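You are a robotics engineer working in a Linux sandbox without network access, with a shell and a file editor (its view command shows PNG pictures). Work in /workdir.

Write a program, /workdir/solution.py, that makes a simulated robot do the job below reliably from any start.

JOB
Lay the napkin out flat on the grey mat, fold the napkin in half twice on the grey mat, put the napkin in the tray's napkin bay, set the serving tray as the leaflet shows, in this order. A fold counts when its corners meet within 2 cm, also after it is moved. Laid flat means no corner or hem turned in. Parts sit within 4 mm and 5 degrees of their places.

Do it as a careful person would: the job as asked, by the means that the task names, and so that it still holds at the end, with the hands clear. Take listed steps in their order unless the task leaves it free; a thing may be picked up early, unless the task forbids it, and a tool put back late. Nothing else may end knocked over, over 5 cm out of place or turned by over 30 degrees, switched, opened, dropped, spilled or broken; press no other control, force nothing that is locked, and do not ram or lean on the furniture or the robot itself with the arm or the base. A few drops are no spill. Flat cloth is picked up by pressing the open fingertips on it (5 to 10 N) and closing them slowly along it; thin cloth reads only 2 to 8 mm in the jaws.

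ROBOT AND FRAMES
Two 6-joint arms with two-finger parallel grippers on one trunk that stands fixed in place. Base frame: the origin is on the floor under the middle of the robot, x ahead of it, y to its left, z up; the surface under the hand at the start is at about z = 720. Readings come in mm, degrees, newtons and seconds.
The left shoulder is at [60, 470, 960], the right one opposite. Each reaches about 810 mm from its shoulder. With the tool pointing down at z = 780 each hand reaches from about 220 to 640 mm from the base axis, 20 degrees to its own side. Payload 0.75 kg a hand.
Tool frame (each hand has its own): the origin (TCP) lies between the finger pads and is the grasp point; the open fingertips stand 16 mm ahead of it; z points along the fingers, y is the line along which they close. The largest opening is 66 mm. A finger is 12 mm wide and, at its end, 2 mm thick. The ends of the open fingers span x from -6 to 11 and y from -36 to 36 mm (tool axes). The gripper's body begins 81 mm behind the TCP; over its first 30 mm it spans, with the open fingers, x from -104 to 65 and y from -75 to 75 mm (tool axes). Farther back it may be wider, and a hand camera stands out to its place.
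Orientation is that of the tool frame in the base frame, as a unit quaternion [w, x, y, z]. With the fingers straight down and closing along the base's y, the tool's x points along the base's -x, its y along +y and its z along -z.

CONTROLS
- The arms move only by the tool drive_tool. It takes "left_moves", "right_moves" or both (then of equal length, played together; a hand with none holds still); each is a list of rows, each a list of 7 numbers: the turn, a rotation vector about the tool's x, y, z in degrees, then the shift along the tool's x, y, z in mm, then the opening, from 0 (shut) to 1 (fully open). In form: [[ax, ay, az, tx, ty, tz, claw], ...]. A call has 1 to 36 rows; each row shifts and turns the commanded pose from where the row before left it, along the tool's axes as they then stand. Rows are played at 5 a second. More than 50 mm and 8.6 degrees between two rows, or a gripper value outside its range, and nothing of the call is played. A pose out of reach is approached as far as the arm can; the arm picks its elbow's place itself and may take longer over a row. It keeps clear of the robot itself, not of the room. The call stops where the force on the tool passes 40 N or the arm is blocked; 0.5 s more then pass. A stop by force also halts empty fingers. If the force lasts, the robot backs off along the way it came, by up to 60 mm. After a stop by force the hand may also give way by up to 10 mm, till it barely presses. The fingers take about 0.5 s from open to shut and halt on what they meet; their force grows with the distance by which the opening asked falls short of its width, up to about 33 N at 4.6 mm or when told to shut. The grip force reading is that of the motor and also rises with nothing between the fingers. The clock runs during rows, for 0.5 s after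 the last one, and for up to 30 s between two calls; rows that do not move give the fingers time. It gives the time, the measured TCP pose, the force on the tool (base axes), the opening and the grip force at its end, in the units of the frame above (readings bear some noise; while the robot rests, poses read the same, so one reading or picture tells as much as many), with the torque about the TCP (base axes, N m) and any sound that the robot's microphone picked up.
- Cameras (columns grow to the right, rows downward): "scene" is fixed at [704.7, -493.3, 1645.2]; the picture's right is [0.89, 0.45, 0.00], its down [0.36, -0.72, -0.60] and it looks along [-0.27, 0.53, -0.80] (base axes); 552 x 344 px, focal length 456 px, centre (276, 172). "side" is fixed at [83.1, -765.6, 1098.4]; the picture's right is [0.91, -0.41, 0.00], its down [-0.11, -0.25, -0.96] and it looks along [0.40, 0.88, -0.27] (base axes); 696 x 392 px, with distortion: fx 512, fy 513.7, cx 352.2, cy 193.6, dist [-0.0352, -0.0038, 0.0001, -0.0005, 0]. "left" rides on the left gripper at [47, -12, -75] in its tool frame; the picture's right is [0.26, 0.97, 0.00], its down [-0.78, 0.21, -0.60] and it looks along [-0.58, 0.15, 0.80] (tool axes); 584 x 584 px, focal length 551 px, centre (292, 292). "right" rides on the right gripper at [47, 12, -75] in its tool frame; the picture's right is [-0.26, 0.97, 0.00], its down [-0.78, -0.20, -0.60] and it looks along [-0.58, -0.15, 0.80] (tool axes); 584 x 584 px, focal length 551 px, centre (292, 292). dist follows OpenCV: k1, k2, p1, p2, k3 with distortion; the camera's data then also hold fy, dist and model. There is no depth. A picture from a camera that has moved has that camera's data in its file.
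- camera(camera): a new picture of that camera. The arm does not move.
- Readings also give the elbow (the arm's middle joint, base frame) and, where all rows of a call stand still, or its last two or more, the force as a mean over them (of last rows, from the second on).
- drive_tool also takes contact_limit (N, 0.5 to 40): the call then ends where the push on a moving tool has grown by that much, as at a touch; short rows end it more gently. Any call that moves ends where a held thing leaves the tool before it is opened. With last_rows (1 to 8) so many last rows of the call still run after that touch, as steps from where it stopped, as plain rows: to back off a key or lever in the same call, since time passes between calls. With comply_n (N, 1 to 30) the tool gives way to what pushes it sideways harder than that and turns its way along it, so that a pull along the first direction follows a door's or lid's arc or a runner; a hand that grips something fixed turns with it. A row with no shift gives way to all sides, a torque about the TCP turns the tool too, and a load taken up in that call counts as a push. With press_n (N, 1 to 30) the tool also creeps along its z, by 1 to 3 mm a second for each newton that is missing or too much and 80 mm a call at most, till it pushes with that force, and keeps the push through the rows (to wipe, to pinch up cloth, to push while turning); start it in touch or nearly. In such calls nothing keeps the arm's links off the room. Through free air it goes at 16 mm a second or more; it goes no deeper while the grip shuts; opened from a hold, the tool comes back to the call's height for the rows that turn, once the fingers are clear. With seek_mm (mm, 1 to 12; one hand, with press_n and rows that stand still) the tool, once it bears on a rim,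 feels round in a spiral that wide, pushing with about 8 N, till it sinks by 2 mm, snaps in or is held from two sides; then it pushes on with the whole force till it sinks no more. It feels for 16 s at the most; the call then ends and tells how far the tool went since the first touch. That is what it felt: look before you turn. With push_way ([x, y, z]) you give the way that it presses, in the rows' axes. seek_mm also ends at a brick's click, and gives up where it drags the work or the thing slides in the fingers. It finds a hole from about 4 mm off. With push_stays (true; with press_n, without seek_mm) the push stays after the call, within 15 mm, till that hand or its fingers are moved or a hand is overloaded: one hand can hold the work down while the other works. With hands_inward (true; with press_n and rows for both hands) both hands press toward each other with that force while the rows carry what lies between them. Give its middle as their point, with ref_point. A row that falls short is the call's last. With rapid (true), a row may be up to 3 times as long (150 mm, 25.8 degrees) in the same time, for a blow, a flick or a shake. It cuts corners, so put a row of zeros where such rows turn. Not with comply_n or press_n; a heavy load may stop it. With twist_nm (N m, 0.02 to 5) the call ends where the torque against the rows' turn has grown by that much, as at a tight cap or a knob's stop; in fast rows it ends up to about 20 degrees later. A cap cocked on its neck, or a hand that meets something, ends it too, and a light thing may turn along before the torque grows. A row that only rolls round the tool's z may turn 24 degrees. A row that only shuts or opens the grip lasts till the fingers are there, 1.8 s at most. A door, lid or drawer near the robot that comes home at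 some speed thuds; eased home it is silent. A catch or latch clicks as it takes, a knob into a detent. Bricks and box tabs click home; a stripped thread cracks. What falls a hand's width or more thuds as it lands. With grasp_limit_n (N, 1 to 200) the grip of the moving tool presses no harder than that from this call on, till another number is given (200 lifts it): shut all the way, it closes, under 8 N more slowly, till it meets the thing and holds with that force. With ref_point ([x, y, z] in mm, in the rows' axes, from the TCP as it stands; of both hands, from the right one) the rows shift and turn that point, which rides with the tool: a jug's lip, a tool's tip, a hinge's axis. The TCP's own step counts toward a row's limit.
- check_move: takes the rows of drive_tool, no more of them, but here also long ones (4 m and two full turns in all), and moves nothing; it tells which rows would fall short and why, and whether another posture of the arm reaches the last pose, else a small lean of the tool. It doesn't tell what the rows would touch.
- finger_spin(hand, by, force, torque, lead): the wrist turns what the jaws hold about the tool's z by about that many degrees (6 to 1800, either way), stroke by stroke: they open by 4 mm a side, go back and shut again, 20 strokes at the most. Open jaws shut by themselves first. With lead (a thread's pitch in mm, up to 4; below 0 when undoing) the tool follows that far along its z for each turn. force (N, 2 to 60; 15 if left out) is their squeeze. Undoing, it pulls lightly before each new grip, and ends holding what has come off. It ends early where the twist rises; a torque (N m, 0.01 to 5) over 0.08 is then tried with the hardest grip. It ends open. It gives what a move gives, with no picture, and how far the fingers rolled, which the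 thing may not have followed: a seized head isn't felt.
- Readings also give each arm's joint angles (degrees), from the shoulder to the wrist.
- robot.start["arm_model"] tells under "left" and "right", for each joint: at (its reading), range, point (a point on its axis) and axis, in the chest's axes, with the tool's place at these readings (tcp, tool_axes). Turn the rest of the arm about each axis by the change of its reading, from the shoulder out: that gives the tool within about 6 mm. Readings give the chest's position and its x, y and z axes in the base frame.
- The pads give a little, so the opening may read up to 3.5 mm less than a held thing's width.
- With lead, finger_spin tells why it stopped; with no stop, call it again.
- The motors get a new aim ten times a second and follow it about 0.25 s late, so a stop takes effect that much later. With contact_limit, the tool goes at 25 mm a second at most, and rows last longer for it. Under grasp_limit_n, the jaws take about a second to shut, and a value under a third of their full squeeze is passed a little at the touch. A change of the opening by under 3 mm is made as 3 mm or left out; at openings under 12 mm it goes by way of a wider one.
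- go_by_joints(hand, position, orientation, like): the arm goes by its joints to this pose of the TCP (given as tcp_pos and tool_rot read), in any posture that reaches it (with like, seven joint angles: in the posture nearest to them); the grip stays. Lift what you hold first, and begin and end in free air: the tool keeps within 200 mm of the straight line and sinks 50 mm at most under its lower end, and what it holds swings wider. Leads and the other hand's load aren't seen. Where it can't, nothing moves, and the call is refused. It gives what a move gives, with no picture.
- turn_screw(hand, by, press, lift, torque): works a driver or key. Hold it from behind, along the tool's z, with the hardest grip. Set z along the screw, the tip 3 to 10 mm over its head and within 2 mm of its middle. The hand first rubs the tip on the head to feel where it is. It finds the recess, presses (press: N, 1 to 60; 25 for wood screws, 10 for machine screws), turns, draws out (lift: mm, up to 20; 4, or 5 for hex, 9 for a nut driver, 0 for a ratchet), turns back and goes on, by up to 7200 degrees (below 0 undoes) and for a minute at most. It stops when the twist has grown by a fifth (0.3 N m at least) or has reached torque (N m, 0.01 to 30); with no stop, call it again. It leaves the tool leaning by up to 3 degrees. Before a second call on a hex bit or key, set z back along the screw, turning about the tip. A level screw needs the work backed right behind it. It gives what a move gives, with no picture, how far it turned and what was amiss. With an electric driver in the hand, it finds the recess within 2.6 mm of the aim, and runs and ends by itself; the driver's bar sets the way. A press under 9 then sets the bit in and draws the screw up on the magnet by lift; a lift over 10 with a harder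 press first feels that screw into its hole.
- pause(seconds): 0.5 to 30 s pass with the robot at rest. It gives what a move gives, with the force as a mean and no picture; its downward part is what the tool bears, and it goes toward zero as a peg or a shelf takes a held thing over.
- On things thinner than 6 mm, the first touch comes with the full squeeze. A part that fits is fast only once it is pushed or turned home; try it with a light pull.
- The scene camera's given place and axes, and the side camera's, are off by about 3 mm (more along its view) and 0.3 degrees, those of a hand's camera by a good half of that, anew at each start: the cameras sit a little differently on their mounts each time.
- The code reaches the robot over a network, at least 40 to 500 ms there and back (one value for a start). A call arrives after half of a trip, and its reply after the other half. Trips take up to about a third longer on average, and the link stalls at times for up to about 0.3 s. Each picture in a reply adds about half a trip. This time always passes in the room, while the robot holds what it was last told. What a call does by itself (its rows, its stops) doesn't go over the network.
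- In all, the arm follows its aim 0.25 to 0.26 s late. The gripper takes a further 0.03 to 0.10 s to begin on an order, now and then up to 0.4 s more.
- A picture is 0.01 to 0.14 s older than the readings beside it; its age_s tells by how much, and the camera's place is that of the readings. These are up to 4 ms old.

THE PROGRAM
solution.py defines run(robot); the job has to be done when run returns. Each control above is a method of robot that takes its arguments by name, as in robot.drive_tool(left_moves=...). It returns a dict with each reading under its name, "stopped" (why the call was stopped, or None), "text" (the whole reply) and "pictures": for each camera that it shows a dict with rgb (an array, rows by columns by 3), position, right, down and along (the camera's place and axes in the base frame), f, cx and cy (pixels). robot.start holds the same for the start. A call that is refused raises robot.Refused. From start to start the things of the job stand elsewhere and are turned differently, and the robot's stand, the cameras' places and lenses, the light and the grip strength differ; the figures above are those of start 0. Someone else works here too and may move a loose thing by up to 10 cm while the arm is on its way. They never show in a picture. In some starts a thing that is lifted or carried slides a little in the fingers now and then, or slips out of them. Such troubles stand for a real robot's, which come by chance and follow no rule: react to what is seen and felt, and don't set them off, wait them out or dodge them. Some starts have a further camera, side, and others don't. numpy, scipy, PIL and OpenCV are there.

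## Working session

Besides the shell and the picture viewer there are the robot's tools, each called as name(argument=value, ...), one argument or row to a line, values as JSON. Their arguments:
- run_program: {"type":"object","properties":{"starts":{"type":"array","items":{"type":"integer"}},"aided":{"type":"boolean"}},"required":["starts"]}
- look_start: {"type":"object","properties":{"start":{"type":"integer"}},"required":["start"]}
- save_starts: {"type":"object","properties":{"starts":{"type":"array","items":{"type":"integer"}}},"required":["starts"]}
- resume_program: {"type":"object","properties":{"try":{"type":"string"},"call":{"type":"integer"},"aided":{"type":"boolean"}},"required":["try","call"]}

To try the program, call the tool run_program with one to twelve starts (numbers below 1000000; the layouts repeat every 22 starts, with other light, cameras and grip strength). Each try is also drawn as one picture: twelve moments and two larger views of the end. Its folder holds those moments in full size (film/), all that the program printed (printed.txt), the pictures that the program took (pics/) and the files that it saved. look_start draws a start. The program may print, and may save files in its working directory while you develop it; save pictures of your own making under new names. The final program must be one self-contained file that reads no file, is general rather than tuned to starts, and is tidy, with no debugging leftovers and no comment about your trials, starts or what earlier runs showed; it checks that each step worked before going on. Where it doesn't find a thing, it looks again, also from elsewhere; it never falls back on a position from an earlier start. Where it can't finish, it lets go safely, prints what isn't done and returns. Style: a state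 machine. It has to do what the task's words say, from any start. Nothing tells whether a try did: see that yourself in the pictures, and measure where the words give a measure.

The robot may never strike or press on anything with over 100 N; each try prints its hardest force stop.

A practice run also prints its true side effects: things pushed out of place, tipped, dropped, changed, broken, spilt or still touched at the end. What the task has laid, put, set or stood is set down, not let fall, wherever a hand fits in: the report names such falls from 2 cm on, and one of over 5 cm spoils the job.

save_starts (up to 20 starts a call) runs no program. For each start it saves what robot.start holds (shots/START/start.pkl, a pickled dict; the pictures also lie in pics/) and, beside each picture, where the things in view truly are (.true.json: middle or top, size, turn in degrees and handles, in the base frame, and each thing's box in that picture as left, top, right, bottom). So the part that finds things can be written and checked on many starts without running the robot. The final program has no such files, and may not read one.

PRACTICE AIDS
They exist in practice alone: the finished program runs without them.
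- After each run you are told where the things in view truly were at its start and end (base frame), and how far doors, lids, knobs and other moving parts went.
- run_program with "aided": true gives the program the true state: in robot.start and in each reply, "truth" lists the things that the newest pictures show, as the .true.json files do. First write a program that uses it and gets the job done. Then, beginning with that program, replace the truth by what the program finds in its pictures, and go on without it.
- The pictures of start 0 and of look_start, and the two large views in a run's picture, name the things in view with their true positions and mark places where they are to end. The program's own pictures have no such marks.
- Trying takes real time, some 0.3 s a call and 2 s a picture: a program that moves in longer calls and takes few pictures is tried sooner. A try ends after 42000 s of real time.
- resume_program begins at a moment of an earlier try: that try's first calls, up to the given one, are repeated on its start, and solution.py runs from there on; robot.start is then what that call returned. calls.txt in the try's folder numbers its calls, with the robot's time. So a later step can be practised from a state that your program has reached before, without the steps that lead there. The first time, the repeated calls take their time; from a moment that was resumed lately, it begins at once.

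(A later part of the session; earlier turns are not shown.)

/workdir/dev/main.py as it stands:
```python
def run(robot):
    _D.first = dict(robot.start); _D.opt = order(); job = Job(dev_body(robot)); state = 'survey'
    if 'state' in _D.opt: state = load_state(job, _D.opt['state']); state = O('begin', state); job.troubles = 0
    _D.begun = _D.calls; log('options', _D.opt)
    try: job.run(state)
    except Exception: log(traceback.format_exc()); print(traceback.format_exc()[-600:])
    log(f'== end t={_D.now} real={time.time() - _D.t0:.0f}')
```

```bash
cd /workdir; ls; cat mk.sh; wc -l src/*.py dev/main.py; cat plan.json; cat src/a_core.py
```

```text
__pycache__
cmd
dev
go.sh
mk.sh
old
pics
plan.json
runs
shots
solution.py
src
start0
tools
var
view
cd /workdir; F=""; for n in "$@"; do F="$F dev/$n.py"; done; cat src/[a-y]_*.py src/z_dev.py $F > solution.py; python3 -m py_compile solution.py
  549 src/a_core.py
   71 src/b_calib.py
   94 src/c_plan.py
  132 src/d_cloth_sight.py
  338 src/f_cloth.py
   64 src/h_job.py
   71 src/z_dev.py
    7 dev/main.py
 1326 total
{"all":{},"queue":[]}
"""Lay out and fold a napkin, put it in the tray's bay and set the condiment tray.

Lengths are in mm and angles in degrees; places are in the robot's base frame.
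"""
import warnings

import cv2
import numpy as np
from scipy import ndimage
from scipy.optimize import least_squares
from scipy.spatial.transform import Rotation

TABLE = 720.0
UP = np.array([0.0, 0.0, 1.0])


class Trouble(Exception):
    """A step did not work out."""


# ---------------------------------------------------------------- geometry

def turn(*vector):
    return Rotation.from_rotvec(np.ravel(vector), degrees=True).as_matrix()


def turn_vector(matrix):
    return Rotation.from_matrix(matrix).as_rotvec(degrees=True)


def turn_between(a, b):
    axis = np.cross(a, b)
    return turn(unit(axis) * np.degrees(np.arctan2(norm(axis), np.dot(a, b))))


def norm(v):
    return np.linalg.norm(v, axis=-1)


def unit(v):
    v = np.asarray(v, float)
    return v / np.maximum(norm(v), 1e-9)[..., None]


def heading(angle):
    return np.array([np.cos(np.radians(angle)), np.sin(np.radians(angle)), 0.0])


def bearing(v):
    return np.degrees(np.arctan2(v[1], v[0]))


def wrap(angle, period=360.0):
    return (angle + period / 2) % period - period / 2


def at(p, z):
    return np.array([p[0], p[1], z], float)


def ease(t):
    return t * t * (3 - 2 * t)


# -------------------------------------------------------------------- arms

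JAW = 66.0          # widest opening
TIP = 16.0          # the fingertips stand this far ahead of the TCP
ROLL = 168.0        # the wrist rolls this far either way
FINGERS_DOWN = np.diag([-1.0, 1.0, -1.0])
CAMERA_PLACE, CAMERA_SIGHT = np.array([47.0, -12.0, -75.0]), np.array([-0.58, 0.15, 0.80])


def facing(yaw, lean=0.0, side=0.0):
    """Tool axes with the fingers down and closing across yaw, then leaning toward it and to its left."""
    return turn(0, 0, yaw) @ turn(side, -lean, 0) @ FINGERS_DOWN


class Arm:
    """Kinematics of one arm, with the offsets between its motors and its links."""

    LINKS = np.array([[0, 0, 0], [60, 0, 300], [0, 0, 300], [0, 0, 0], [0, 0, 0], [0, 0, 200]], float)
    MOVING = [0, 1, 3, 4, 5, 6]
    GIVE = np.array([0, 1.75, 2.1, 0, 0, 0]) * 1e-4     # degrees for each N mm
    BENCH = np.array([208.0, 615.0, 836.0])     # a corner of the bench that the arms stand on
    HAND = np.array([[0, 0, 16, 26], [0, 0, -40, 26], [-30, 0, -96, 44], [0, 0, -96, 38], [0, 0, -150, 14],
                     [0, 0, -200, 10], [0, 60, -96, 24], [0, -60, -96, 24]], float)  # balls round the hand: place in tool axes, radius

    def __init__(self, name, start):
        model = start["arm_model"][name]
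        self.name, self.side = name, 1 if name == "left" else -1
        self.shoulder = np.array(model["point"][1]) + start["chest position"]
        s = model["axis"][0][2]
        self.axes = np.array([[0, 0, s], [0, 1, 0], [0, 1, 0], [0, 0, s], [0, 1, 0], [0, 0, s]], float)
        self.limits = np.array(model["range"])[self.MOVING]
        self.offsets = np.zeros(6)
        self.mount = np.zeros(6)
        self.lag = np.zeros(6)
        self.read(start)
        self.command = self.read_pose
        self.opening = min(self.width, JAW)

    def read(self, reply):
        w, x, y, z = reply[self.name + "_tool_rot"]
        self.read_pose = (np.array(reply[self.name + "_tcp_pos"]), Rotation.from_quat([x, y, z, w]).as_matrix())
        self.joints = np.array(reply[self.name + "_joint angles"])[self.MOVING]
        self.width = reply[self.name + "_grip_width"]
        self.force = np.array(reply.get(self.name + "_mean force", reply[self.name + "_force"]))

    def chain(self, q):
        """The tool's pose, and each joint's axis and place."""
        p, R, axes, places = self.shoulder, np.eye(3), [], []
        for axis, link, angle in zip(self.axes, self.LINKS, q):
            axes.append(R @ axis)
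            places.append(p)
            R = R @ turn(axis * angle)
            p = p + R @ link
        return p, R, np.array(axes), np.array(places)

    def solve(self, p, R, near=np.zeros(6)):
        """Joint angles for a pose, elbow up and forearm rolled as in near; None if it is too far or too near."""
        wrist = p - R @ self.LINKS[5] - self.shoulder
        upper, fore, far = norm(self.LINKS[1]), norm(self.LINKS[2]), norm(wrist)
        if not 60 < far < upper + fore - 2:
            return None
        crank = np.degrees(np.arctan2(self.LINKS[1, 0], self.LINKS[1, 2]))
        lean = np.degrees(np.arctan2(norm(wrist[:2]), wrist[2])
                          - np.arccos((upper ** 2 + far ** 2 - fore ** 2) / (2 * upper * far)))
        bend = np.degrees(np.arccos((far ** 2 - upper ** 2 - fore ** 2) / (2 * upper * fore)))
        rest = (turn(0, 0, bearing(wrist)) @ turn(0, lean + bend, 0)).T @ R
        s = self.axes[0, 2]
        roll = s * near[3] + wrap(bearing(rest[:, 2]) - s * near[3], 180)
        rest = turn(0, 0, -roll) @ rest
        pitch = np.degrees(np.arctan2(rest[0, 2], rest[2, 2]))
        spin = bearing((turn(0, -pitch, 0) @ rest)[:, 0])
        return np.array([s * bearing(wrist), lean - crank, bend + crank, s * roll, pitch, s * spin])

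    def reaches(self, p, R, spare=1.0):
        q, margin = self.solve(p, R), spare * np.array([2, 2, 2, 5, 5, 5])
        if q is None or not 23 + margin[2] < q[2] < 155 - margin[2]:
            return False
        hand = p + self.HAND[:, :3] @ R.T
        if np.any(norm(np.maximum(np.abs(hand) - self.BENCH, 0)) < self.HAND[:, 3] + 4 * spare):
            return False
        return bool(np.all(q > self.limits[:, 0] + margin) and np.all(q < self.limits[:, 1] - margin))

    def line(self, first, p, R):
        """Joint angles that take the TCP straight from a posture to a pose, without swinging the wrist over."""
        last = self.solve(p, R)
        if last is None:
            raise Trouble(f"the {self.name} hand cannot reach {np.round(p)}")
        ends = np.array([[*place, *self.stance(place, axes)] for place, axes in (self.chain(first)[:2], (p, R))])
        keys = np.linspace(*ends, 13)
        try:
            q = [first]
            for key in keys[1:-1]:
                q.append(self.solve(key[:3], self.nearest_attitude(key[:3], *key[3:], spare=0.0), q[-1]))
            q = np.array(q + [self.solve(p, R, q[-1])])
            steps = np.abs(np.diff(q[:, 3:], axis=0))
            if (steps.max() < 40 and np.abs(q[:, 3]).max() < 140 and np.abs(q[:, 5]).max() < 174
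                    and steps[np.abs(q[1:, 4]) < 8, 0].sum() < 6):
                return q
        except Trouble:
            pass
        if abs(last[4]) < 3:
            last[3], last[5] = first[3], np.clip(last[3] + last[5] - first[3], -ROLL, ROLL)
        q = np.linspace(first, last, 13)
        share = np.concatenate([[0], np.cumsum(np.clip(np.abs(q[1:, 4] + q[:-1, 4]) / 2 - 6, 0.01, 15))])
        rolled = first[3] + (last[3] - first[3]) * share / share[-1]
        q[:, 3], q[:, 5] = rolled, np.clip(q[:, 5] + q[:, 3] - rolled, -174, 174)
        for joints, key in zip(q[1:-1], keys[1:-1]):
            for _ in range(4):
                here, _, axes, places = self.chain(joints)
                step = np.linalg.lstsq(np.cross(axes[:3], here - places[:3]).T, key[:3] - here, rcond=0.05)[0]
                joints[:3] = np.clip(joints[:3] + np.clip(np.degrees(step), -15, 15), [-170, -100, 25], [170, 68, 153])
        return q

    def yielding(self, q, newtons):
        """How far beyond a posture the soft joints must be sent to press down that hard in it."""
        p, _, axes, places = self.chain(q)
        return (np.cross(p - places, -UP) * axes).sum(1) * self.GIVE * newtons

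    def error(self, q, offsets=None):
        """The shift and turn that take a read pose to the true one."""
        p, R = self.chain(q)[:2]
        true_p, true_R = self.chain(q + (self.offsets if offsets is None else offsets))[:2]
        change = true_R @ R.T
        return true_p - change @ p, change

    @property
    def pose(self):
        shift, change = self.error(self.joints)
        return shift + change @ self.read_pose[0], change @ self.read_pose[1]

    @property
    def place(self):
        return self.pose[0]

    @property
    def tips(self):
        p, R = self.pose
        return p + R[:, 2] * TIP

    @property
    def holds(self):
        return self.opening == 0 and self.width > 0.25

    def azimuth(self, p):
        return bearing(np.asarray(p[:2]) - self.shoulder[:2])

    def attitude(self, p, lean=0.0, roll=0.0, side=0.0):
        """Fingers down, rolled about themselves, then leaning away from the shoulder and to its left."""
        return facing(self.azimuth(p), lean, side) @ turn(0, 0, -roll)

    def stance(self, p, R):
        """The lean, roll and side that attitude() takes for this pose."""
        local = turn(0, 0, -self.azimuth(p)) @ R
        swing = turn_between(-UP, local[:, 2])
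        side, back, _ = turn_vector(swing)
        return -back, bearing((swing.T @ local @ FINGERS_DOWN)[:, 0]), side

    def nearest_attitude(self, p, lean, roll, side=0.0, spare=1.0):
        """The attitude, with its lean changed as little as the arm's reach demands."""
        for change in sorted(range(-70, 71), key=abs):
            R = self.attitude(p, lean + change, roll, side)
            if self.reaches(p, R, spare):
                return R
        raise Trouble(f"the {self.name} hand cannot reach {np.round(p)}")

    def aim(self, p, lean=0.0, yaw=None, opening=None):
        """A stop for Body.go(); with the fingers down the camera looks toward yaw and they close across it."""
        p = np.asarray(p, float)
        roll = 0.0 if yaw is None else np.clip(wrap(yaw - self.azimuth(p)), -ROLL, ROLL)
        return p, self.nearest_attitude(p, lean, roll), opening

    def handy(self, p, yaw):
        """Of yaw and its opposite, the one that rolls the wrist less."""
        return self.azimuth(p) + wrap(yaw - self.azimuth(p), 180)

    def poised(self, spot, R, opening=None):
        """A stop with the fingertips on a spot, leaning away from R as little as the reach demands."""
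        out = np.cross(heading(self.azimuth(spot)), UP)
        for lean in sorted(range(-30, 61, 2), key=abs):
            axes = turn(out * lean) @ R
            if self.reaches(spot - axes[:, 2] * TIP, axes, 1.5):
                return spot - axes[:, 2] * TIP, axes, opening
        raise Trouble(f"the {self.name} hand cannot reach {np.round(spot)}")

    def standing(self, spot, yaw, lean=0.0):
        """Tool axes with both fingertips on a spot, closing across yaw and leaning as near to lean as may be."""
        for change in sorted(range(-44, 45, 2), key=abs):
            R = facing(yaw, lean + change)
            if all(self.reaches(spot - R[:, 2] * TIP + rise * UP, R, 1.5) for rise in (0, 50)):
                return R
        raise Trouble(f"the {self.name} hand cannot stand at {np.round(spot)}")

    def pointing(self, p, yaw, lean, opening=None):
        """A stop with the fingers as near to that yaw and lean as the reach allows."""
        ways = [(way, change) for way in np.linspace(yaw, self.azimuth(p), 6) for change in range(-30, 22, 3)]
        for way, change in sorted(ways, key=lambda option: abs(option[0] - yaw) + abs(option[1])):
            if self.reaches(p, facing(way, lean + change)):
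                return p, facing(way, lean + change), opening
        raise Trouble(f"the {self.name} hand cannot reach {np.round(p)}")

    def within_reach(self, x, radius):
        """The spot on the table at that x and that far from the shoulder, toward the other arm."""
        across = np.sqrt(radius ** 2 - (x - self.shoulder[0]) ** 2)
        return np.array([x, self.shoulder[1] - self.side * across, TABLE])

    def overlooking(self, spot, height, yaw=None):
        """A stop from which the camera looks down at a spot, as steeply as the arm allows."""
        out = heading(self.azimuth(spot))
        for slant in np.radians(range(0, 66, 4)):
            for share in (1.0, 0.87, 0.75):
                eye = spot + height * share * (np.cos(slant) * UP - np.sin(slant) * out)
                stop = self.sighting(eye, spot, bearing(out) if yaw is None else yaw)
                if stop:
                    return stop
        raise Trouble(f"the {self.name} camera cannot look at {np.round(spot)}")

    def sighting(self, eye, target, yaw=None):
        """A stop that puts the hand's camera at eye, looking at target; None if it is out of reach."""
        mirror = np.array([1, self.side, 1])
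        way = unit(np.asarray(target, float) - eye)
        yaw = bearing(way) if yaw is None else yaw
        tilt = np.degrees(np.arctan2(way @ heading(yaw), -way[2]))
        R = facing(yaw, tilt - 36)
        R = turn_between(R @ (CAMERA_SIGHT * mirror), way) @ R
        p = eye - R @ (CAMERA_PLACE * mirror)
        return (p, R, JAW) if self.reaches(p, R) else None


# ---------------------------------------------------------------- pictures

FINGER_SHAPES = ([[0, 118], [135, 105], [132, 195], [0, 435]],
                 [[445, 245], [472, 192], [584, 255], [584, 584], [505, 584]])


class View:
    """A picture with its camera; a hand camera's place follows the arm's calibration."""

    def __init__(self, name, picture, arm=None):
        self.name, self.arm, self.rgb = name, arm, np.asarray(picture["rgb"])
        self.focal = np.array([picture["f"], picture.get("fy", picture["f"])])
        self.centre = np.array([picture["cx"], picture["cy"]])
        self.bulge = np.array(picture.get("dist", [0.0, 0.0]))[:2]
        u, _, v = np.linalg.svd(np.array([picture["right"], picture["down"], picture["along"]]).T)
        self.given = (np.array(picture["position"], float), u @ v)
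        self.joints = arm.joints if arm else None
        self.width = arm.width if arm else None
        self.locate()

    def located(self, offsets, mount):
        p, R = self.given
        shift, change = self.arm.error(self.joints, offsets)
        return shift + change @ (p + R @ mount[3:]), change @ R @ turn(mount[:3])

    def locate(self):
        self.eye, self.axes = self.located(self.arm.offsets, self.arm.mount) if self.arm else self.given

    def project(self, points):
        """Pixel indices of points; those behind the camera land far outside."""
        c = (np.asarray(points, float) - self.eye) @ self.axes
        x = np.where(c[..., 2:] > 1, c[..., :2] / np.maximum(c[..., 2:], 1), 50.0)
        r2 = np.minimum((x ** 2).sum(-1, keepdims=True), 1.5)
        return x * (1 + self.bulge[0] * r2 + self.bulge[1] * r2 ** 2) * self.focal + self.centre - 0.5

    def own_rays(self, pixels):
        x = seen = (np.asarray(pixels, float) + 0.5 - self.centre) / self.focal
        for _ in range(4):
            r2 = (x ** 2).sum(-1, keepdims=True)
            x = seen / (1 + self.bulge[0] * r2 + self.bulge[1] * r2 ** 2)
        return unit(np.concatenate([x, np.ones_like(x[..., :1])], -1))

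    def on_level(self, pixels, z):
        rays = self.own_rays(pixels) @ self.axes.T
        return self.eye + rays * ((z - self.eye[2]) / np.minimum(rays[..., 2:], -1e-3))

    def shows(self, image, points):
        """What an image of this view holds at a grid of points; NaN where they are not seen."""
        image = image.astype(np.float32)
        image[self.free() == 0] = np.nan
        return cv2.remap(image, self.project(points).astype(np.float32), None, cv2.INTER_LINEAR,
                         borderValue=(np.nan,) * 3)

    def free(self):
        """The part of the picture that the open fingers leave free."""
        mask = np.ones(self.rgb.shape[:2], np.uint8)
        if self.arm:
            for shape in FINGER_SHAPES:
                cv2.fillPoly(mask, [np.array(shape)], 0)
            mask = cv2.erode(mask if self.name == "left" else mask[:, ::-1].copy(), np.ones((11, 11), np.uint8))
        return mask


# ------------------------------------------------------------------ motion

class Body:
    """Both arms and the cameras, moved in true poses."""

    ROW_MM, ROW_DEGREES, ROWS = 46.0, 7.9, 36

    def __init__(self, robot):
        self.robot = robot
        self.left, self.right = Arm("left", robot.start), Arm("right", robot.start)
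        self.arms = (self.left, self.right)

    def other(self, arm):
        return self.right if arm is self.left else self.left

    def take(self, reply):
        for arm in self.arms:
            arm.read(reply)
        return reply

    def view(self, camera):
        arm = camera if isinstance(camera, Arm) else None
        name = arm.name if arm else camera
        return View(name, self.robot.camera(camera=name)["pictures"][name], arm)

    def wait(self, seconds):
        self.take(self.robot.pause(seconds=seconds))

    def drive(self, aims, **options):
        """Play rows through the aims, {arm: [(place, axes, opening), ...]} as the motors read them.

        Returns why they were cut short, or None.
        """
        count = len(next(iter(aims.values())))
        for first in range(0, count, self.ROWS):
            moves = {}
            for arm, poses in aims.items():
                rows = moves[arm.name + "_moves"] = []
                for p, R, opening in poses[first:first + self.ROWS]:
                    last_p, last_R = arm.command
                    row = [*turn_vector(last_R.T @ R), *(last_R.T @ (p - last_p)), np.clip(opening / JAW, 0, 1)]
                    rows.append([float(v) for v in row])
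                    arm.command, arm.opening = (p, R), opening
            reply = self.take(self.robot.drive_tool(**moves, **options))
            stopped = reply["stopped"] or next((key for key in reply if "out of reach" in key), None)
            if stopped or "press_n" in options:
                for arm in aims:
                    arm.command = arm.read_pose
            if stopped:
                return stopped
        return None

    def follow(self, curves, speed=200.0, **options):
        """Move along curves, {arm: t -> (joint angles, opening)} with t from 0 to 1, at up to speed mm/s."""
        gaps = {}
        for arm, curve in curves.items():
            p, R = arm.chain(curve(0)[0] - arm.offsets)[:2]
            gaps[arm] = arm.command[0] - p, turn_vector(arm.command[1] @ R.T)

        def aims_at(arm, times):
            for t in times:
                q, opening = curves[arm](t)
                p, R = arm.chain(q - arm.offsets)[:2]
                yield p + gaps[arm][0] * (1 - t), turn(gaps[arm][1] * (1 - t)) @ R, opening

        fine = np.linspace(0, 1, 61)
        effort = np.zeros(len(fine) - 1)
        for arm, curve in curves.items():
            poses = list(aims_at(arm, fine))
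            effort = np.maximum(effort, np.abs(np.diff([curve(t)[0] for t in fine], axis=0)).max(1) / 14)
            effort = np.maximum(effort, [max(norm(b[0] - a[0]) / min(speed / 5, self.ROW_MM),
                                             norm(turn_vector(a[1].T @ b[1])) / self.ROW_DEGREES)
                                         for a, b in zip(poses, poses[1:])])
        done = np.concatenate([[0], np.cumsum(effort + 1e-6)])
        ramp = 2 if done[-1] > 2 else 0
        for count in range(int(np.ceil(done[-1])) + ramp, 400):
            steps = np.minimum(np.minimum(np.arange(count) + 1, count - np.arange(count)), ramp + 1)
            times = np.interp(np.cumsum(steps) / steps.sum() * done[-1], done, fine)
            aims = {arm: list(aims_at(arm, times)) for arm in curves}
            if all(norm(b[0] - a[0]) < 49.5 and norm(turn_vector(a[1].T @ b[1])) < 8.5
                   for arm, poses in aims.items() for a, b in zip([arm.command] + poses, poses)):
                return self.drive(aims, **options)
        raise Trouble("no smooth way was found for the arm")

    def route(self, arm, *stops):
        """A curve from here through stops (place, axes, opening); None keeps a value."""
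        joints, openings = [arm.joints + arm.offsets], [arm.opening]
        for p, R, opening in stops:
            if R is None:
                R = arm.nearest_attitude(p, *arm.stance(*arm.chain(joints[-1])[:2]))
            joints += list(arm.line(joints[-1], p, R)[1:])
            openings.append(openings[-1] if opening is None else opening)
        table = np.column_stack([joints, np.interp(np.linspace(0, 1, len(joints)), np.linspace(0, 1, len(openings)), openings)])

        def curve(t):
            row = np.array([np.interp(t, np.linspace(0, 1, len(table)), column) for column in table.T])
            return row[:6], row[6]
        return curve

    def move(self, stops, **options):
        """Take arms through their stops, {arm: [stop, ...]}; a way that falls short is taken up again."""
        for _ in range(3):
            stopped = self.follow({arm: self.route(arm, *way) for arm, way in stops.items()}, **options)
            if not stopped:
                return
            if "out of reach" not in stopped:
                raise Trouble(stopped)
            stops = {arm: way[-1:] for arm, way in stops.items()}
        raise Trouble("an arm did not get where it was sent")

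    def go(self, arm, *stops, **options):
        self.move({arm: stops}, **options)

    def go_both(self, left_stops, right_stops, **options):
        self.move({self.left: left_stops, self.right: right_stops}, **options)

    def grip(self, arm, opening, rows=1, **options):
        return self.drive({arm: [(*arm.command, w) for w in np.linspace(arm.opening, opening, rows + 1)[1:]]},
                          **options)

    def shift(self, arm, by, rows=1, **options):
        """Move the command by a true shift, leaving the joints' lag as it is."""
        p, R = arm.command
        by = arm.error(arm.joints)[1].T @ np.asarray(by, float)
        return self.drive({arm: [(p + by * (k + 1) / rows, R, arm.opening) for k in range(rows)]}, **options)

    def settle(self, arm, p, R=None, within=1.5, tries=3):
        """Work off what the soft joints lag behind a pose."""
        for _ in range(tries):
            here, axes = arm.pose
            twist = np.zeros(3) if R is None else turn_vector(R @ axes.T)
            if norm(p - here) < within and norm(twist) < within / 2:
                break
            step = (p - here) * min(1.0, 20 / max(norm(p - here), 1e-6))
            if self.drive({arm: [(arm.command[0] + step, turn(np.clip(twist, -3, 3)) @ arm.command[1], arm.opening)]}):
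                break

    def bear(self, arm, poses, newtons):
        """Press the fingertips down through poses (place of the tips, axes, opening)."""
        aims = []
        for tips, R, opening in poses:
            q = arm.solve(tips - R[:, 2] * TIP, R, arm.joints)
            aims.append((*arm.chain(q + arm.yielding(q, newtons) + arm.lag - arm.offsets)[:2], opening))
        return self.drive({arm: aims})

    def touch(self, arm, spot, R, opening, within=2.0):
        """Set the fingertips down on a spot; returns the spot at the height at which they met it."""
        over, miss = spot - R[:, 2] * TIP, np.zeros(3)
        self.go(arm, (over + 50 * UP, R, opening), (over + 20 * UP, R, opening), speed=160)
        for tries_left in (2, 1, 0):
            for height in (14, 7):
                self.settle(arm, over + height * UP - miss, R, within=1.0, tries=1)
            if arm.tips[2] > spot[2] + 11:
                self.settle(arm, over + 7 * UP - miss, R, within=1.0, tries=1)
            arm.lag = arm.solve(*arm.command, arm.joints) - arm.solve(*arm.read_pose, arm.joints)
            self.bear(arm, [(spot - miss + UP * z, R, opening) for z in (3, 0, 0)], 2)
            for _ in range(4):
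                height = arm.tips[2]
                self.bear(arm, [(at(spot - miss, height), R, opening)], 4)
                if height - arm.tips[2] < 1.2:
                    break
            off = at(arm.tips - spot, 0)
            if not tries_left or abs(off @ R[:, 1]) < within and norm(off) < 2.5 * within:
                return at(spot - miss, arm.tips[2])
            miss = miss + 0.6 * off
            self.go(arm, (over + 30 * UP, R, opening))

    def pinch(self, arm, spot, R, opening, newtons=5.0, within=2.0, drift=0.0):
        """Gather flat cloth between the fingertips, whose middle moves by drift as they close."""
        spot = self.touch(arm, spot, R, opening, within)
        widths = [opening, *np.linspace(opening, 0, 2 + int(opening / 5))]
        for _ in range(3):
            if not self.bear(arm, [(spot + drift * (1 - width / opening), R, width) for width in widths], newtons):
                break
            widths = np.linspace(arm.width, 0, 2 + int(arm.width / 5))
        log('   pinch', spot, 'tips', arm.tips - spot, 'w', arm.width, 'F', arm.force)  #D
        if not arm.holds:
            self.let_go(arm)
            raise Trouble("the fingers gathered no cloth")

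    def slide(self, arm, spot, goal, yaw, turned=0.0):
        """Press the open fingertips on cloth and take it along to the goal, turning it on the way."""
        yaw = arm.handy(spot, yaw + turned / 2) - turned / 2
        first, last = arm.standing(spot, yaw), arm.standing(goal, yaw + turned)
        way, twist = at(goal - spot, 0), turn_vector(last @ first.T)
        spot = self.touch(arm, spot, first, JAW, within=6)
        shares = ease(np.linspace(0, 1, 4 + int(max(norm(way) / 18, norm(twist) / 3.5))))
        self.bear(arm, [(spot + way * t, turn(twist * t) @ first, JAW) for t in shares], 6)
        self.go(arm, (arm.place + 60 * UP, None, None))

    def let_go(self, arm, back=(0, 0, 0)):
        """Open a little, so that the fingers take no cloth along, and rise."""
        self.grip(arm, 24, 2)
        self.go(arm, (arm.place + back + 20 * UP, None, None), (arm.place + back + 90 * UP, None, JAW), speed=140)
```

```bash
cd /workdir; cat src/b_calib.py src/c_plan.py src/d_cloth_sight.py
```

```text
# ------------------------------------------------------------- calibration

def features(view):
    sift = cv2.SIFT_create(nfeatures=1200, contrastThreshold=0.012, enable_precise_upscale=True)
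    points, words = sift.detectAndCompute(cv2.cvtColor(view.rgb, cv2.COLOR_RGB2GRAY), view.free())
    if len(points) < 12:
        return np.zeros((0, 3)), np.zeros((0, 128))
    return view.own_rays([p.pt for p in points]), np.sqrt(words / words.sum(1, keepdims=True))


def common_rays(a, b, seen_a, seen_b):
    """Rays of two views to the same spots, in each camera's own axes; None if there are few."""
    if min(len(seen_a[0]), len(seen_b[0])) < 12:
        return None
    likeness = seen_a[1] @ seen_b[1].T
    best = np.argsort(-likeness, 1)[:, :2]
    index = np.arange(len(likeness))
    gaps = np.sqrt(np.maximum(2 - 2 * likeness[index[:, None], best], 0))
    rays_a, rays_b = seen_a[0], seen_b[0][best[:, 0]]
    across = unit(np.cross(rays_a @ a.axes.T, rays_b @ b.axes.T))
    good = ((gaps[:, 0] < 0.78 * gaps[:, 1]) & (likeness.argmax(0)[best[:, 0]] == index)
            & (np.abs(across @ (a.eye - b.eye)) < 60))
    rays_a, rays_b = rays_a[good], rays_b[good]
    if len(rays_a) < 12:
        return None
    _, kept = cv2.findEssentialMat(rays_a[:, :2] / rays_a[:, 2:], rays_b[:, :2] / rays_b[:, 2:], np.eye(3),
                                   cv2.RANSAC, 0.999, 1.2 / a.focal[0])
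    if kept is None or kept.sum() < 12:
        return None
    kept = np.flatnonzero(kept)
    kept = kept[np.linspace(0, len(kept) - 1, min(len(kept), 60)).astype(int)]
    return rays_a[kept], rays_b[kept]


def calibrate(arms, views):
    """Fit the joint offsets and camera mounts so that rays to the same spots meet.

    Returns the median miss in pixels and, for each arm, the number of rays it was fitted to.
    """
    seen = [features(view) for view in views]
    pairs = [(i, j, common_rays(views[i], views[j], seen[i], seen[j])) for i in range(len(views)) for j in range(i)]
    pairs = [(i, j, *rays) for i, j, rays in pairs if rays]
    if not pairs:
        return np.inf, [0, 0]
    first, second = (np.concatenate([[pair[k]] * len(pair[2]) for pair in pairs]) for k in (0, 1))
    rays_a, rays_b = (np.concatenate([pair[k] for pair in pairs]) for k in (2, 3))
    spread = np.tile([0.4, 0.4, 0.4, 3, 3, 3, 0.2, 0.2, 0.2, 1.5, 1.5, 2.5], len(arms))

    def misses(x):
        x = dict(zip(arms, x.reshape(-1, 2, 6)))
        eyes, axes = map(np.array, zip(*[view.located(*x[view.arm]) for view in views]))
        a, b = np.einsum("nij,nj->ni", axes[first], rays_a), np.einsum("nij,nj->ni", axes[second], rays_b)
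        base = unit(eyes[first] - eyes[second])
        across = np.cross(base, a)
        return views[0].focal[0] * (across * b).sum(1) / np.hypot(norm(across), norm(np.cross(base, b)))

    x = np.zeros(len(spread))
    for scale in (8.0, 2.0, 0.6, 0.6):
        weights = 1 / np.sqrt(1 + (misses(x) / scale) ** 2) if x.any() else 1.0
        x = least_squares(lambda v: np.concatenate([misses(v) * weights / scale, 2 * v / spread]), x,
                          loss="soft_l1", max_nfev=12).x
    for arm, (offsets, mount) in zip(arms, x.reshape(-1, 2, 6)):
        arm.offsets, arm.mount = offsets, mount
    for view in views:
        view.locate()
    good = np.abs(misses(x)) < 1
    owner = np.array([arms.index(view.arm) for view in views])
    return np.median(np.abs(misses(x))), [int((good & ((owner[first] == k) | (owner[second] == k))).sum())
                                          for k in range(len(arms))]


# ------------------------------------------------------ the table from above

CELL = 2.0
PLAN_CORNER, PLAN_CELLS = np.array([130.0, -560.0]), (390, 740)
MAT_SIZE, TRAY_SIZE = np.array([540.0, 560.0]), np.array([330.0, 270.0])
TRAY_TOP, BAY_FLOOR = TABLE + 20, TABLE + 6


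def plan(level):
    """A grid of points over the table: rows run along x, columns along y."""
    cells = np.moveaxis(np.indices(PLAN_CELLS), 0, -1)
    return np.dstack([PLAN_CORNER + cells * CELL, np.full(PLAN_CELLS, level)])


def mosaic(views, images, points):
    """What most of the views show at the points."""
    with warnings.catch_warnings(action="ignore"):
        return np.nanmedian([view.shows(image, points) for view, image in zip(views, images)], 0)


def disc(size):
    size = max(int(size), 1) | 1
    return cv2.getStructuringElement(cv2.MORPH_ELLIPSE, (size, size))


def balanced(view):
    """The picture, smoothed a little and rid of its colour cast."""
    rgb = cv2.GaussianBlur(view.rgb.astype(np.float32), (0, 0), 0.9)
    pixels = rgb[view.free() > 0][::7]
    pixels = pixels[(pixels.max(1) < 245) & (pixels.min(1) > 45) & (pixels.min(1) > 0.72 * pixels.max(1))]
    cast = np.median(pixels / pixels.mean(1, keepdims=True), 0) if len(pixels) > 500 else 1.0
    return rgb / np.float32(cast)


class Frame:
    """A rectangle on the table."""

    def __init__(self, middle, yaw, size):
        self.middle, self.yaw, self.size = at(middle, TABLE), yaw, np.asarray(size)

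    def place(self, x, y, z=TABLE):
        return at(self.middle + turn(0, 0, self.yaw) @ [x, y, 0], z)

    def own(self, points):
        return ((np.asarray(points) - self.middle) @ turn(0, 0, self.yaw))[..., :2]

    def margin(self, points):
        """How far the points lie inside the rectangle."""
        return (self.size / 2 - np.abs(self.own(points))).min(-1)

    @property
    def corners(self):
        return np.array([self.place(*(self.size / 2 * signs)) for signs in ([-1, -1], [1, -1], [1, 1], [-1, 1])])

    @classmethod
    def found(cls, evidence, size, yaws):
        """The rectangle of that size whose border has the most evidence inside and the least outside."""
        known = np.isfinite(evidence)
        evidence = np.where(known, evidence, np.mean(evidence[known])).astype(np.float32)
        reach = int(norm(size) / 2 / CELL) + 8
        offsets = np.dstack([*np.indices((2 * reach + 1,) * 2) - reach, np.zeros((2 * reach + 1,) * 2)]) * CELL
        fits = []
        for yaw in yaws:
            margin = cls(np.zeros(2), yaw, size).margin(offsets)
            ring = np.clip(margin / CELL, -1, 1) * (np.abs(margin) < 10)
            scores = cv2.filter2D(evidence, -1, (2 * ring / np.abs(ring).sum()).astype(np.float32))
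            scores[:int(size.min() / 2 / CELL)] = 0
            cell = np.unravel_index(scores.argmax(), scores.shape)
            fits.append((scores[cell], cls(PLAN_CORNER + CELL * np.array(cell), yaw, size)))
        return max(fits, key=lambda fit: fit[0])


def brownness(rgb):
    r, g, b = np.moveaxis(rgb, -1, 0)
    return np.clip((r - b - 2 * np.maximum(np.abs(g - (0.35 * r + 0.65 * b)) - 0.15 * (r - b), 0)) / (r + g + b + 20) / 0.13, 0, 1)


def find_tray(views):
    evidence = mosaic(views, [brownness(balanced(view)) for view in views], plan(TRAY_TOP - 4))
    _, tray = Frame.found(evidence, TRAY_SIZE, np.arange(-42, 43, 3))
    score, tray = Frame.found(evidence, TRAY_SIZE, tray.yaw + np.arange(-2, 2.1, 0.5))
    if score < 0.3:
        raise Trouble("the tray is not seen")
    return tray


def find_mat(views):
    evidence = mosaic(views, [-np.log(balanced(view).mean(2) + 30) for view in views], plan(TABLE))
    score, mat = Frame.found(evidence, MAT_SIZE, np.arange(-6, 7, 2))
    if score < 0.1:
        raise Trouble("the mat is not seen")
    return mat


# ------------------------------------------------------- seeing the napkin

NAPKIN = 372.0      # length of a hem
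CHECK = NAPKIN / 12.5   # period of its pattern


def redness(rgb):
    r, g, b = np.moveaxis(rgb / (rgb.sum(-1, keepdims=True) + 40), -1, 0)
    return r - g - 1.6 * np.abs(g - b - 0.004) - np.maximum(g - b - 0.025, 0)


def checks(red):
    """The red checks of the napkin and the pink ones that adjoin them."""
    pink = cv2.morphologyEx((red > 0.028).astype(np.uint8), cv2.MORPH_OPEN, disc(3))
    strong = cv2.morphologyEx((red > 0.085).astype(np.uint8), cv2.MORPH_OPEN, disc(3))
    _, labels = cv2.connectedComponents(pink)
    return np.isin(labels, np.unique(labels[(strong > 0) & (pink > 0)])).astype(np.uint8)


def outline_in(view, distance):
    """Where a picture shows the napkin (1), something else (0) or nothing that can be told (-1)."""
    per_mm = view.focal[0] / distance
    mask = cv2.morphologyEx(checks(redness(balanced(view))), cv2.MORPH_CLOSE, disc(24 * per_mm))
    mask = cv2.dilate(mask, disc(6 * per_mm)).astype(np.int8)
    mask[view.free() == 0] = -1
    return mask


def sample(image, pixels, outside):
    u = np.round(pixels).astype(int)
    inside = (u >= 0).all(-1) & (u < image.shape[1::-1]).all(-1)
    return np.where(inside, image[np.where(inside, u[..., 1], 0), np.where(inside, u[..., 0], 0)], outside)


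class Hanging:
    """The lower end of the hanging napkin, carved out by its outlines in several views."""

    def __init__(self, views, grip):
        self.views = views
        self.masks = [outline_in(view, norm(view.eye[:2] - grip[:2])) for view in views]
        span = np.arange(-170, 171, 4.0)
        grid = np.stack(np.meshgrid(grip[0] + span, grip[1] + span, np.arange(max(grip[2] - 600, TABLE + 40), grip[2] - 80, 4.0),
                                    indexing="ij"), -1)
        votes = np.array([sample(mask, view.project(grid), -1) for view, mask in zip(views, self.masks)])
        labels, count = ndimage.label((votes != 0).all(0) & ((votes > 0).sum(0) >= 2), np.ones((3, 3, 3)))
        if not count:
            raise Trouble("the napkin is not seen hanging from the hand")
        sizes = np.bincount(labels.ravel())[1:]
        self.tip = self.lowest(grid[np.isin(labels, 1 + np.flatnonzero(sizes > 0.05 * sizes.max()))])
        # Seen edge-on, the very tip is too thin to show, so one view may miss it.
        self.tip = self.lowest(grid[(norm(grid - self.tip) < 38) & ((votes > 0).sum(0) >= 2)])
        self.sure = all(sample(mask, view.project(self.tip - 12 * UP), -1) >= 0 for view, mask in zip(views, self.masks))

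    @staticmethod
    def lowest(points):
        points = points[points[:, 2] < points[:, 2].min() + 3]
        return points[np.argmin(norm(points - np.median(points, 0)))] + UP

    def section(self, height):
        """The middle of the napkin that far above its tip, and the way from there to one of its hems."""
        middle = self.tip
        for level in np.linspace(0, height, int(height / 6) + 1)[1:]:
            middle = at(middle, self.tip[2] + level)
            acrosses, middles, halves = [], [], []
            steps = np.arange(-level * 1.5 - 15, level * 1.5 + 15)
            for view, mask in zip(self.views, self.masks):
                across = unit(np.cross(UP, middle - view.eye))
                runs, count = ndimage.label(sample(mask, view.project(middle + steps[:, None] * across), -1) > 0)
                if count:
                    run = steps[runs == runs[runs > 0][np.argmin(np.abs(steps[runs > 0]))]]
                    acrosses.append(across[:2])
                    middles.append(run.mean())
                    halves.append(max(np.ptp(run) / 2 - 3, 0))
            if len(acrosses) < 2:
                raise Trouble("the napkin's tip is not seen clearly")
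            middle = middle + at(np.linalg.lstsq(acrosses, middles, rcond=None)[0], 0)
        ways = np.array([heading(a) for a in range(0, 180, 3)])
        shares = np.abs(ways[:, :2] @ np.transpose(acrosses))
        lengths = np.minimum(shares @ halves / (shares ** 2).sum(1), 1.1 * height)
        best = np.argmin(norm(shares * lengths[:, None] - halves))
        return middle, ways[best] * lengths[best]


class Lying:
    """The outline and pattern of the napkin where it lies, from views above it."""

    def __init__(self, views, level=TABLE + 1):
        self.level, points = level, plan(level)
        self.red = mosaic(views, [redness(balanced(view)) for view in views], points)
        pink, strong = (cv2.morphologyEx((self.red > least).astype(np.uint8), cv2.MORPH_OPEN, disc(3))
                        for least in (0.026, 0.085))
        pink &= cv2.dilate(strong, disc(44 / CELL))
        labels, _ = ndimage.label(cv2.morphologyEx(pink, cv2.MORPH_CLOSE, disc(34 / CELL)))
        sizes = np.bincount(labels.ravel(), minlength=2)[1:] * CELL ** 2
        if sizes.max() < 0.04 * NAPKIN ** 2:
            raise Trouble("the napkin is not seen")
        self.mask = ndimage.binary_fill_holes(labels == 1 + sizes.argmax())
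        self.share = self.mask.sum() * CELL ** 2 / NAPKIN ** 2
        self.points = points[self.mask]
        self.outline = points[self.mask & ~ndimage.binary_erosion(self.mask)]
        self.hidden = points[self.mask & ndimage.binary_dilation(np.isnan(self.red), iterations=3)]
        middle, size, yaw = cv2.minAreaRect(self.outline[:, :2].astype(np.float32))
        self.frame = Frame(middle, wrap(yaw, 90), np.array(size if abs(wrap(yaw, 180)) < 45 else size[::-1]) + CELL)

    def depth(self, spots):
        """How far inside the outline the spots lie."""
        cells = np.moveaxis(np.asarray(spots)[..., :2] - PLAN_CORNER, -1, 0) / CELL
        return ndimage.map_coordinates(ndimage.distance_transform_edt(self.mask) * CELL, cells.reshape(2, -1), order=1)

    def stripes(self, spot, yaws, reach=36.0):
        """Strength and phase, as complex numbers, of the stripes that cross each yaw round a spot."""
        offsets, red = self.points - at(spot, self.level), np.nan_to_num(np.clip(self.red[self.mask], 0, 0.25))
        near = norm(offsets) < reach
        weights = np.cos(norm(offsets[near]) / reach * np.pi / 2)
        red = (red[near] - np.average(red[near], weights=weights)) * weights / weights.sum()
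        return np.exp(-2j * np.pi / CHECK * np.array([heading(yaw) for yaw in yaws]) @ offsets[near].T) @ red

    def corner(self, outward):
        """The corner that points about that way: its place, the ways of its hems and how much is cut off it."""
        point = self.outline[np.argmax(self.outline @ heading(outward))]
        near = self.points[norm(self.points - point) < 50]
        inward = bearing(near.mean(0) - point)
        yaws = inward - 45 + np.arange(-30.0, 31.0)
        strength = np.abs(self.stripes(near.mean(0), yaws)) + np.abs(self.stripes(near.mean(0), yaws + 90))
        hems = np.array([heading(yaws[strength.argmax()] + angle) for angle in (0, 90)])
        place = at((np.min(near @ hems.T, 0) - CELL / 2) @ hems, self.level)
        return place, hems, norm(self.outline - place).min()

    def corners(self):
        return np.array([self.corner(self.frame.yaw + angle)[0] for angle in (-135, -45, 45, 135)])
```

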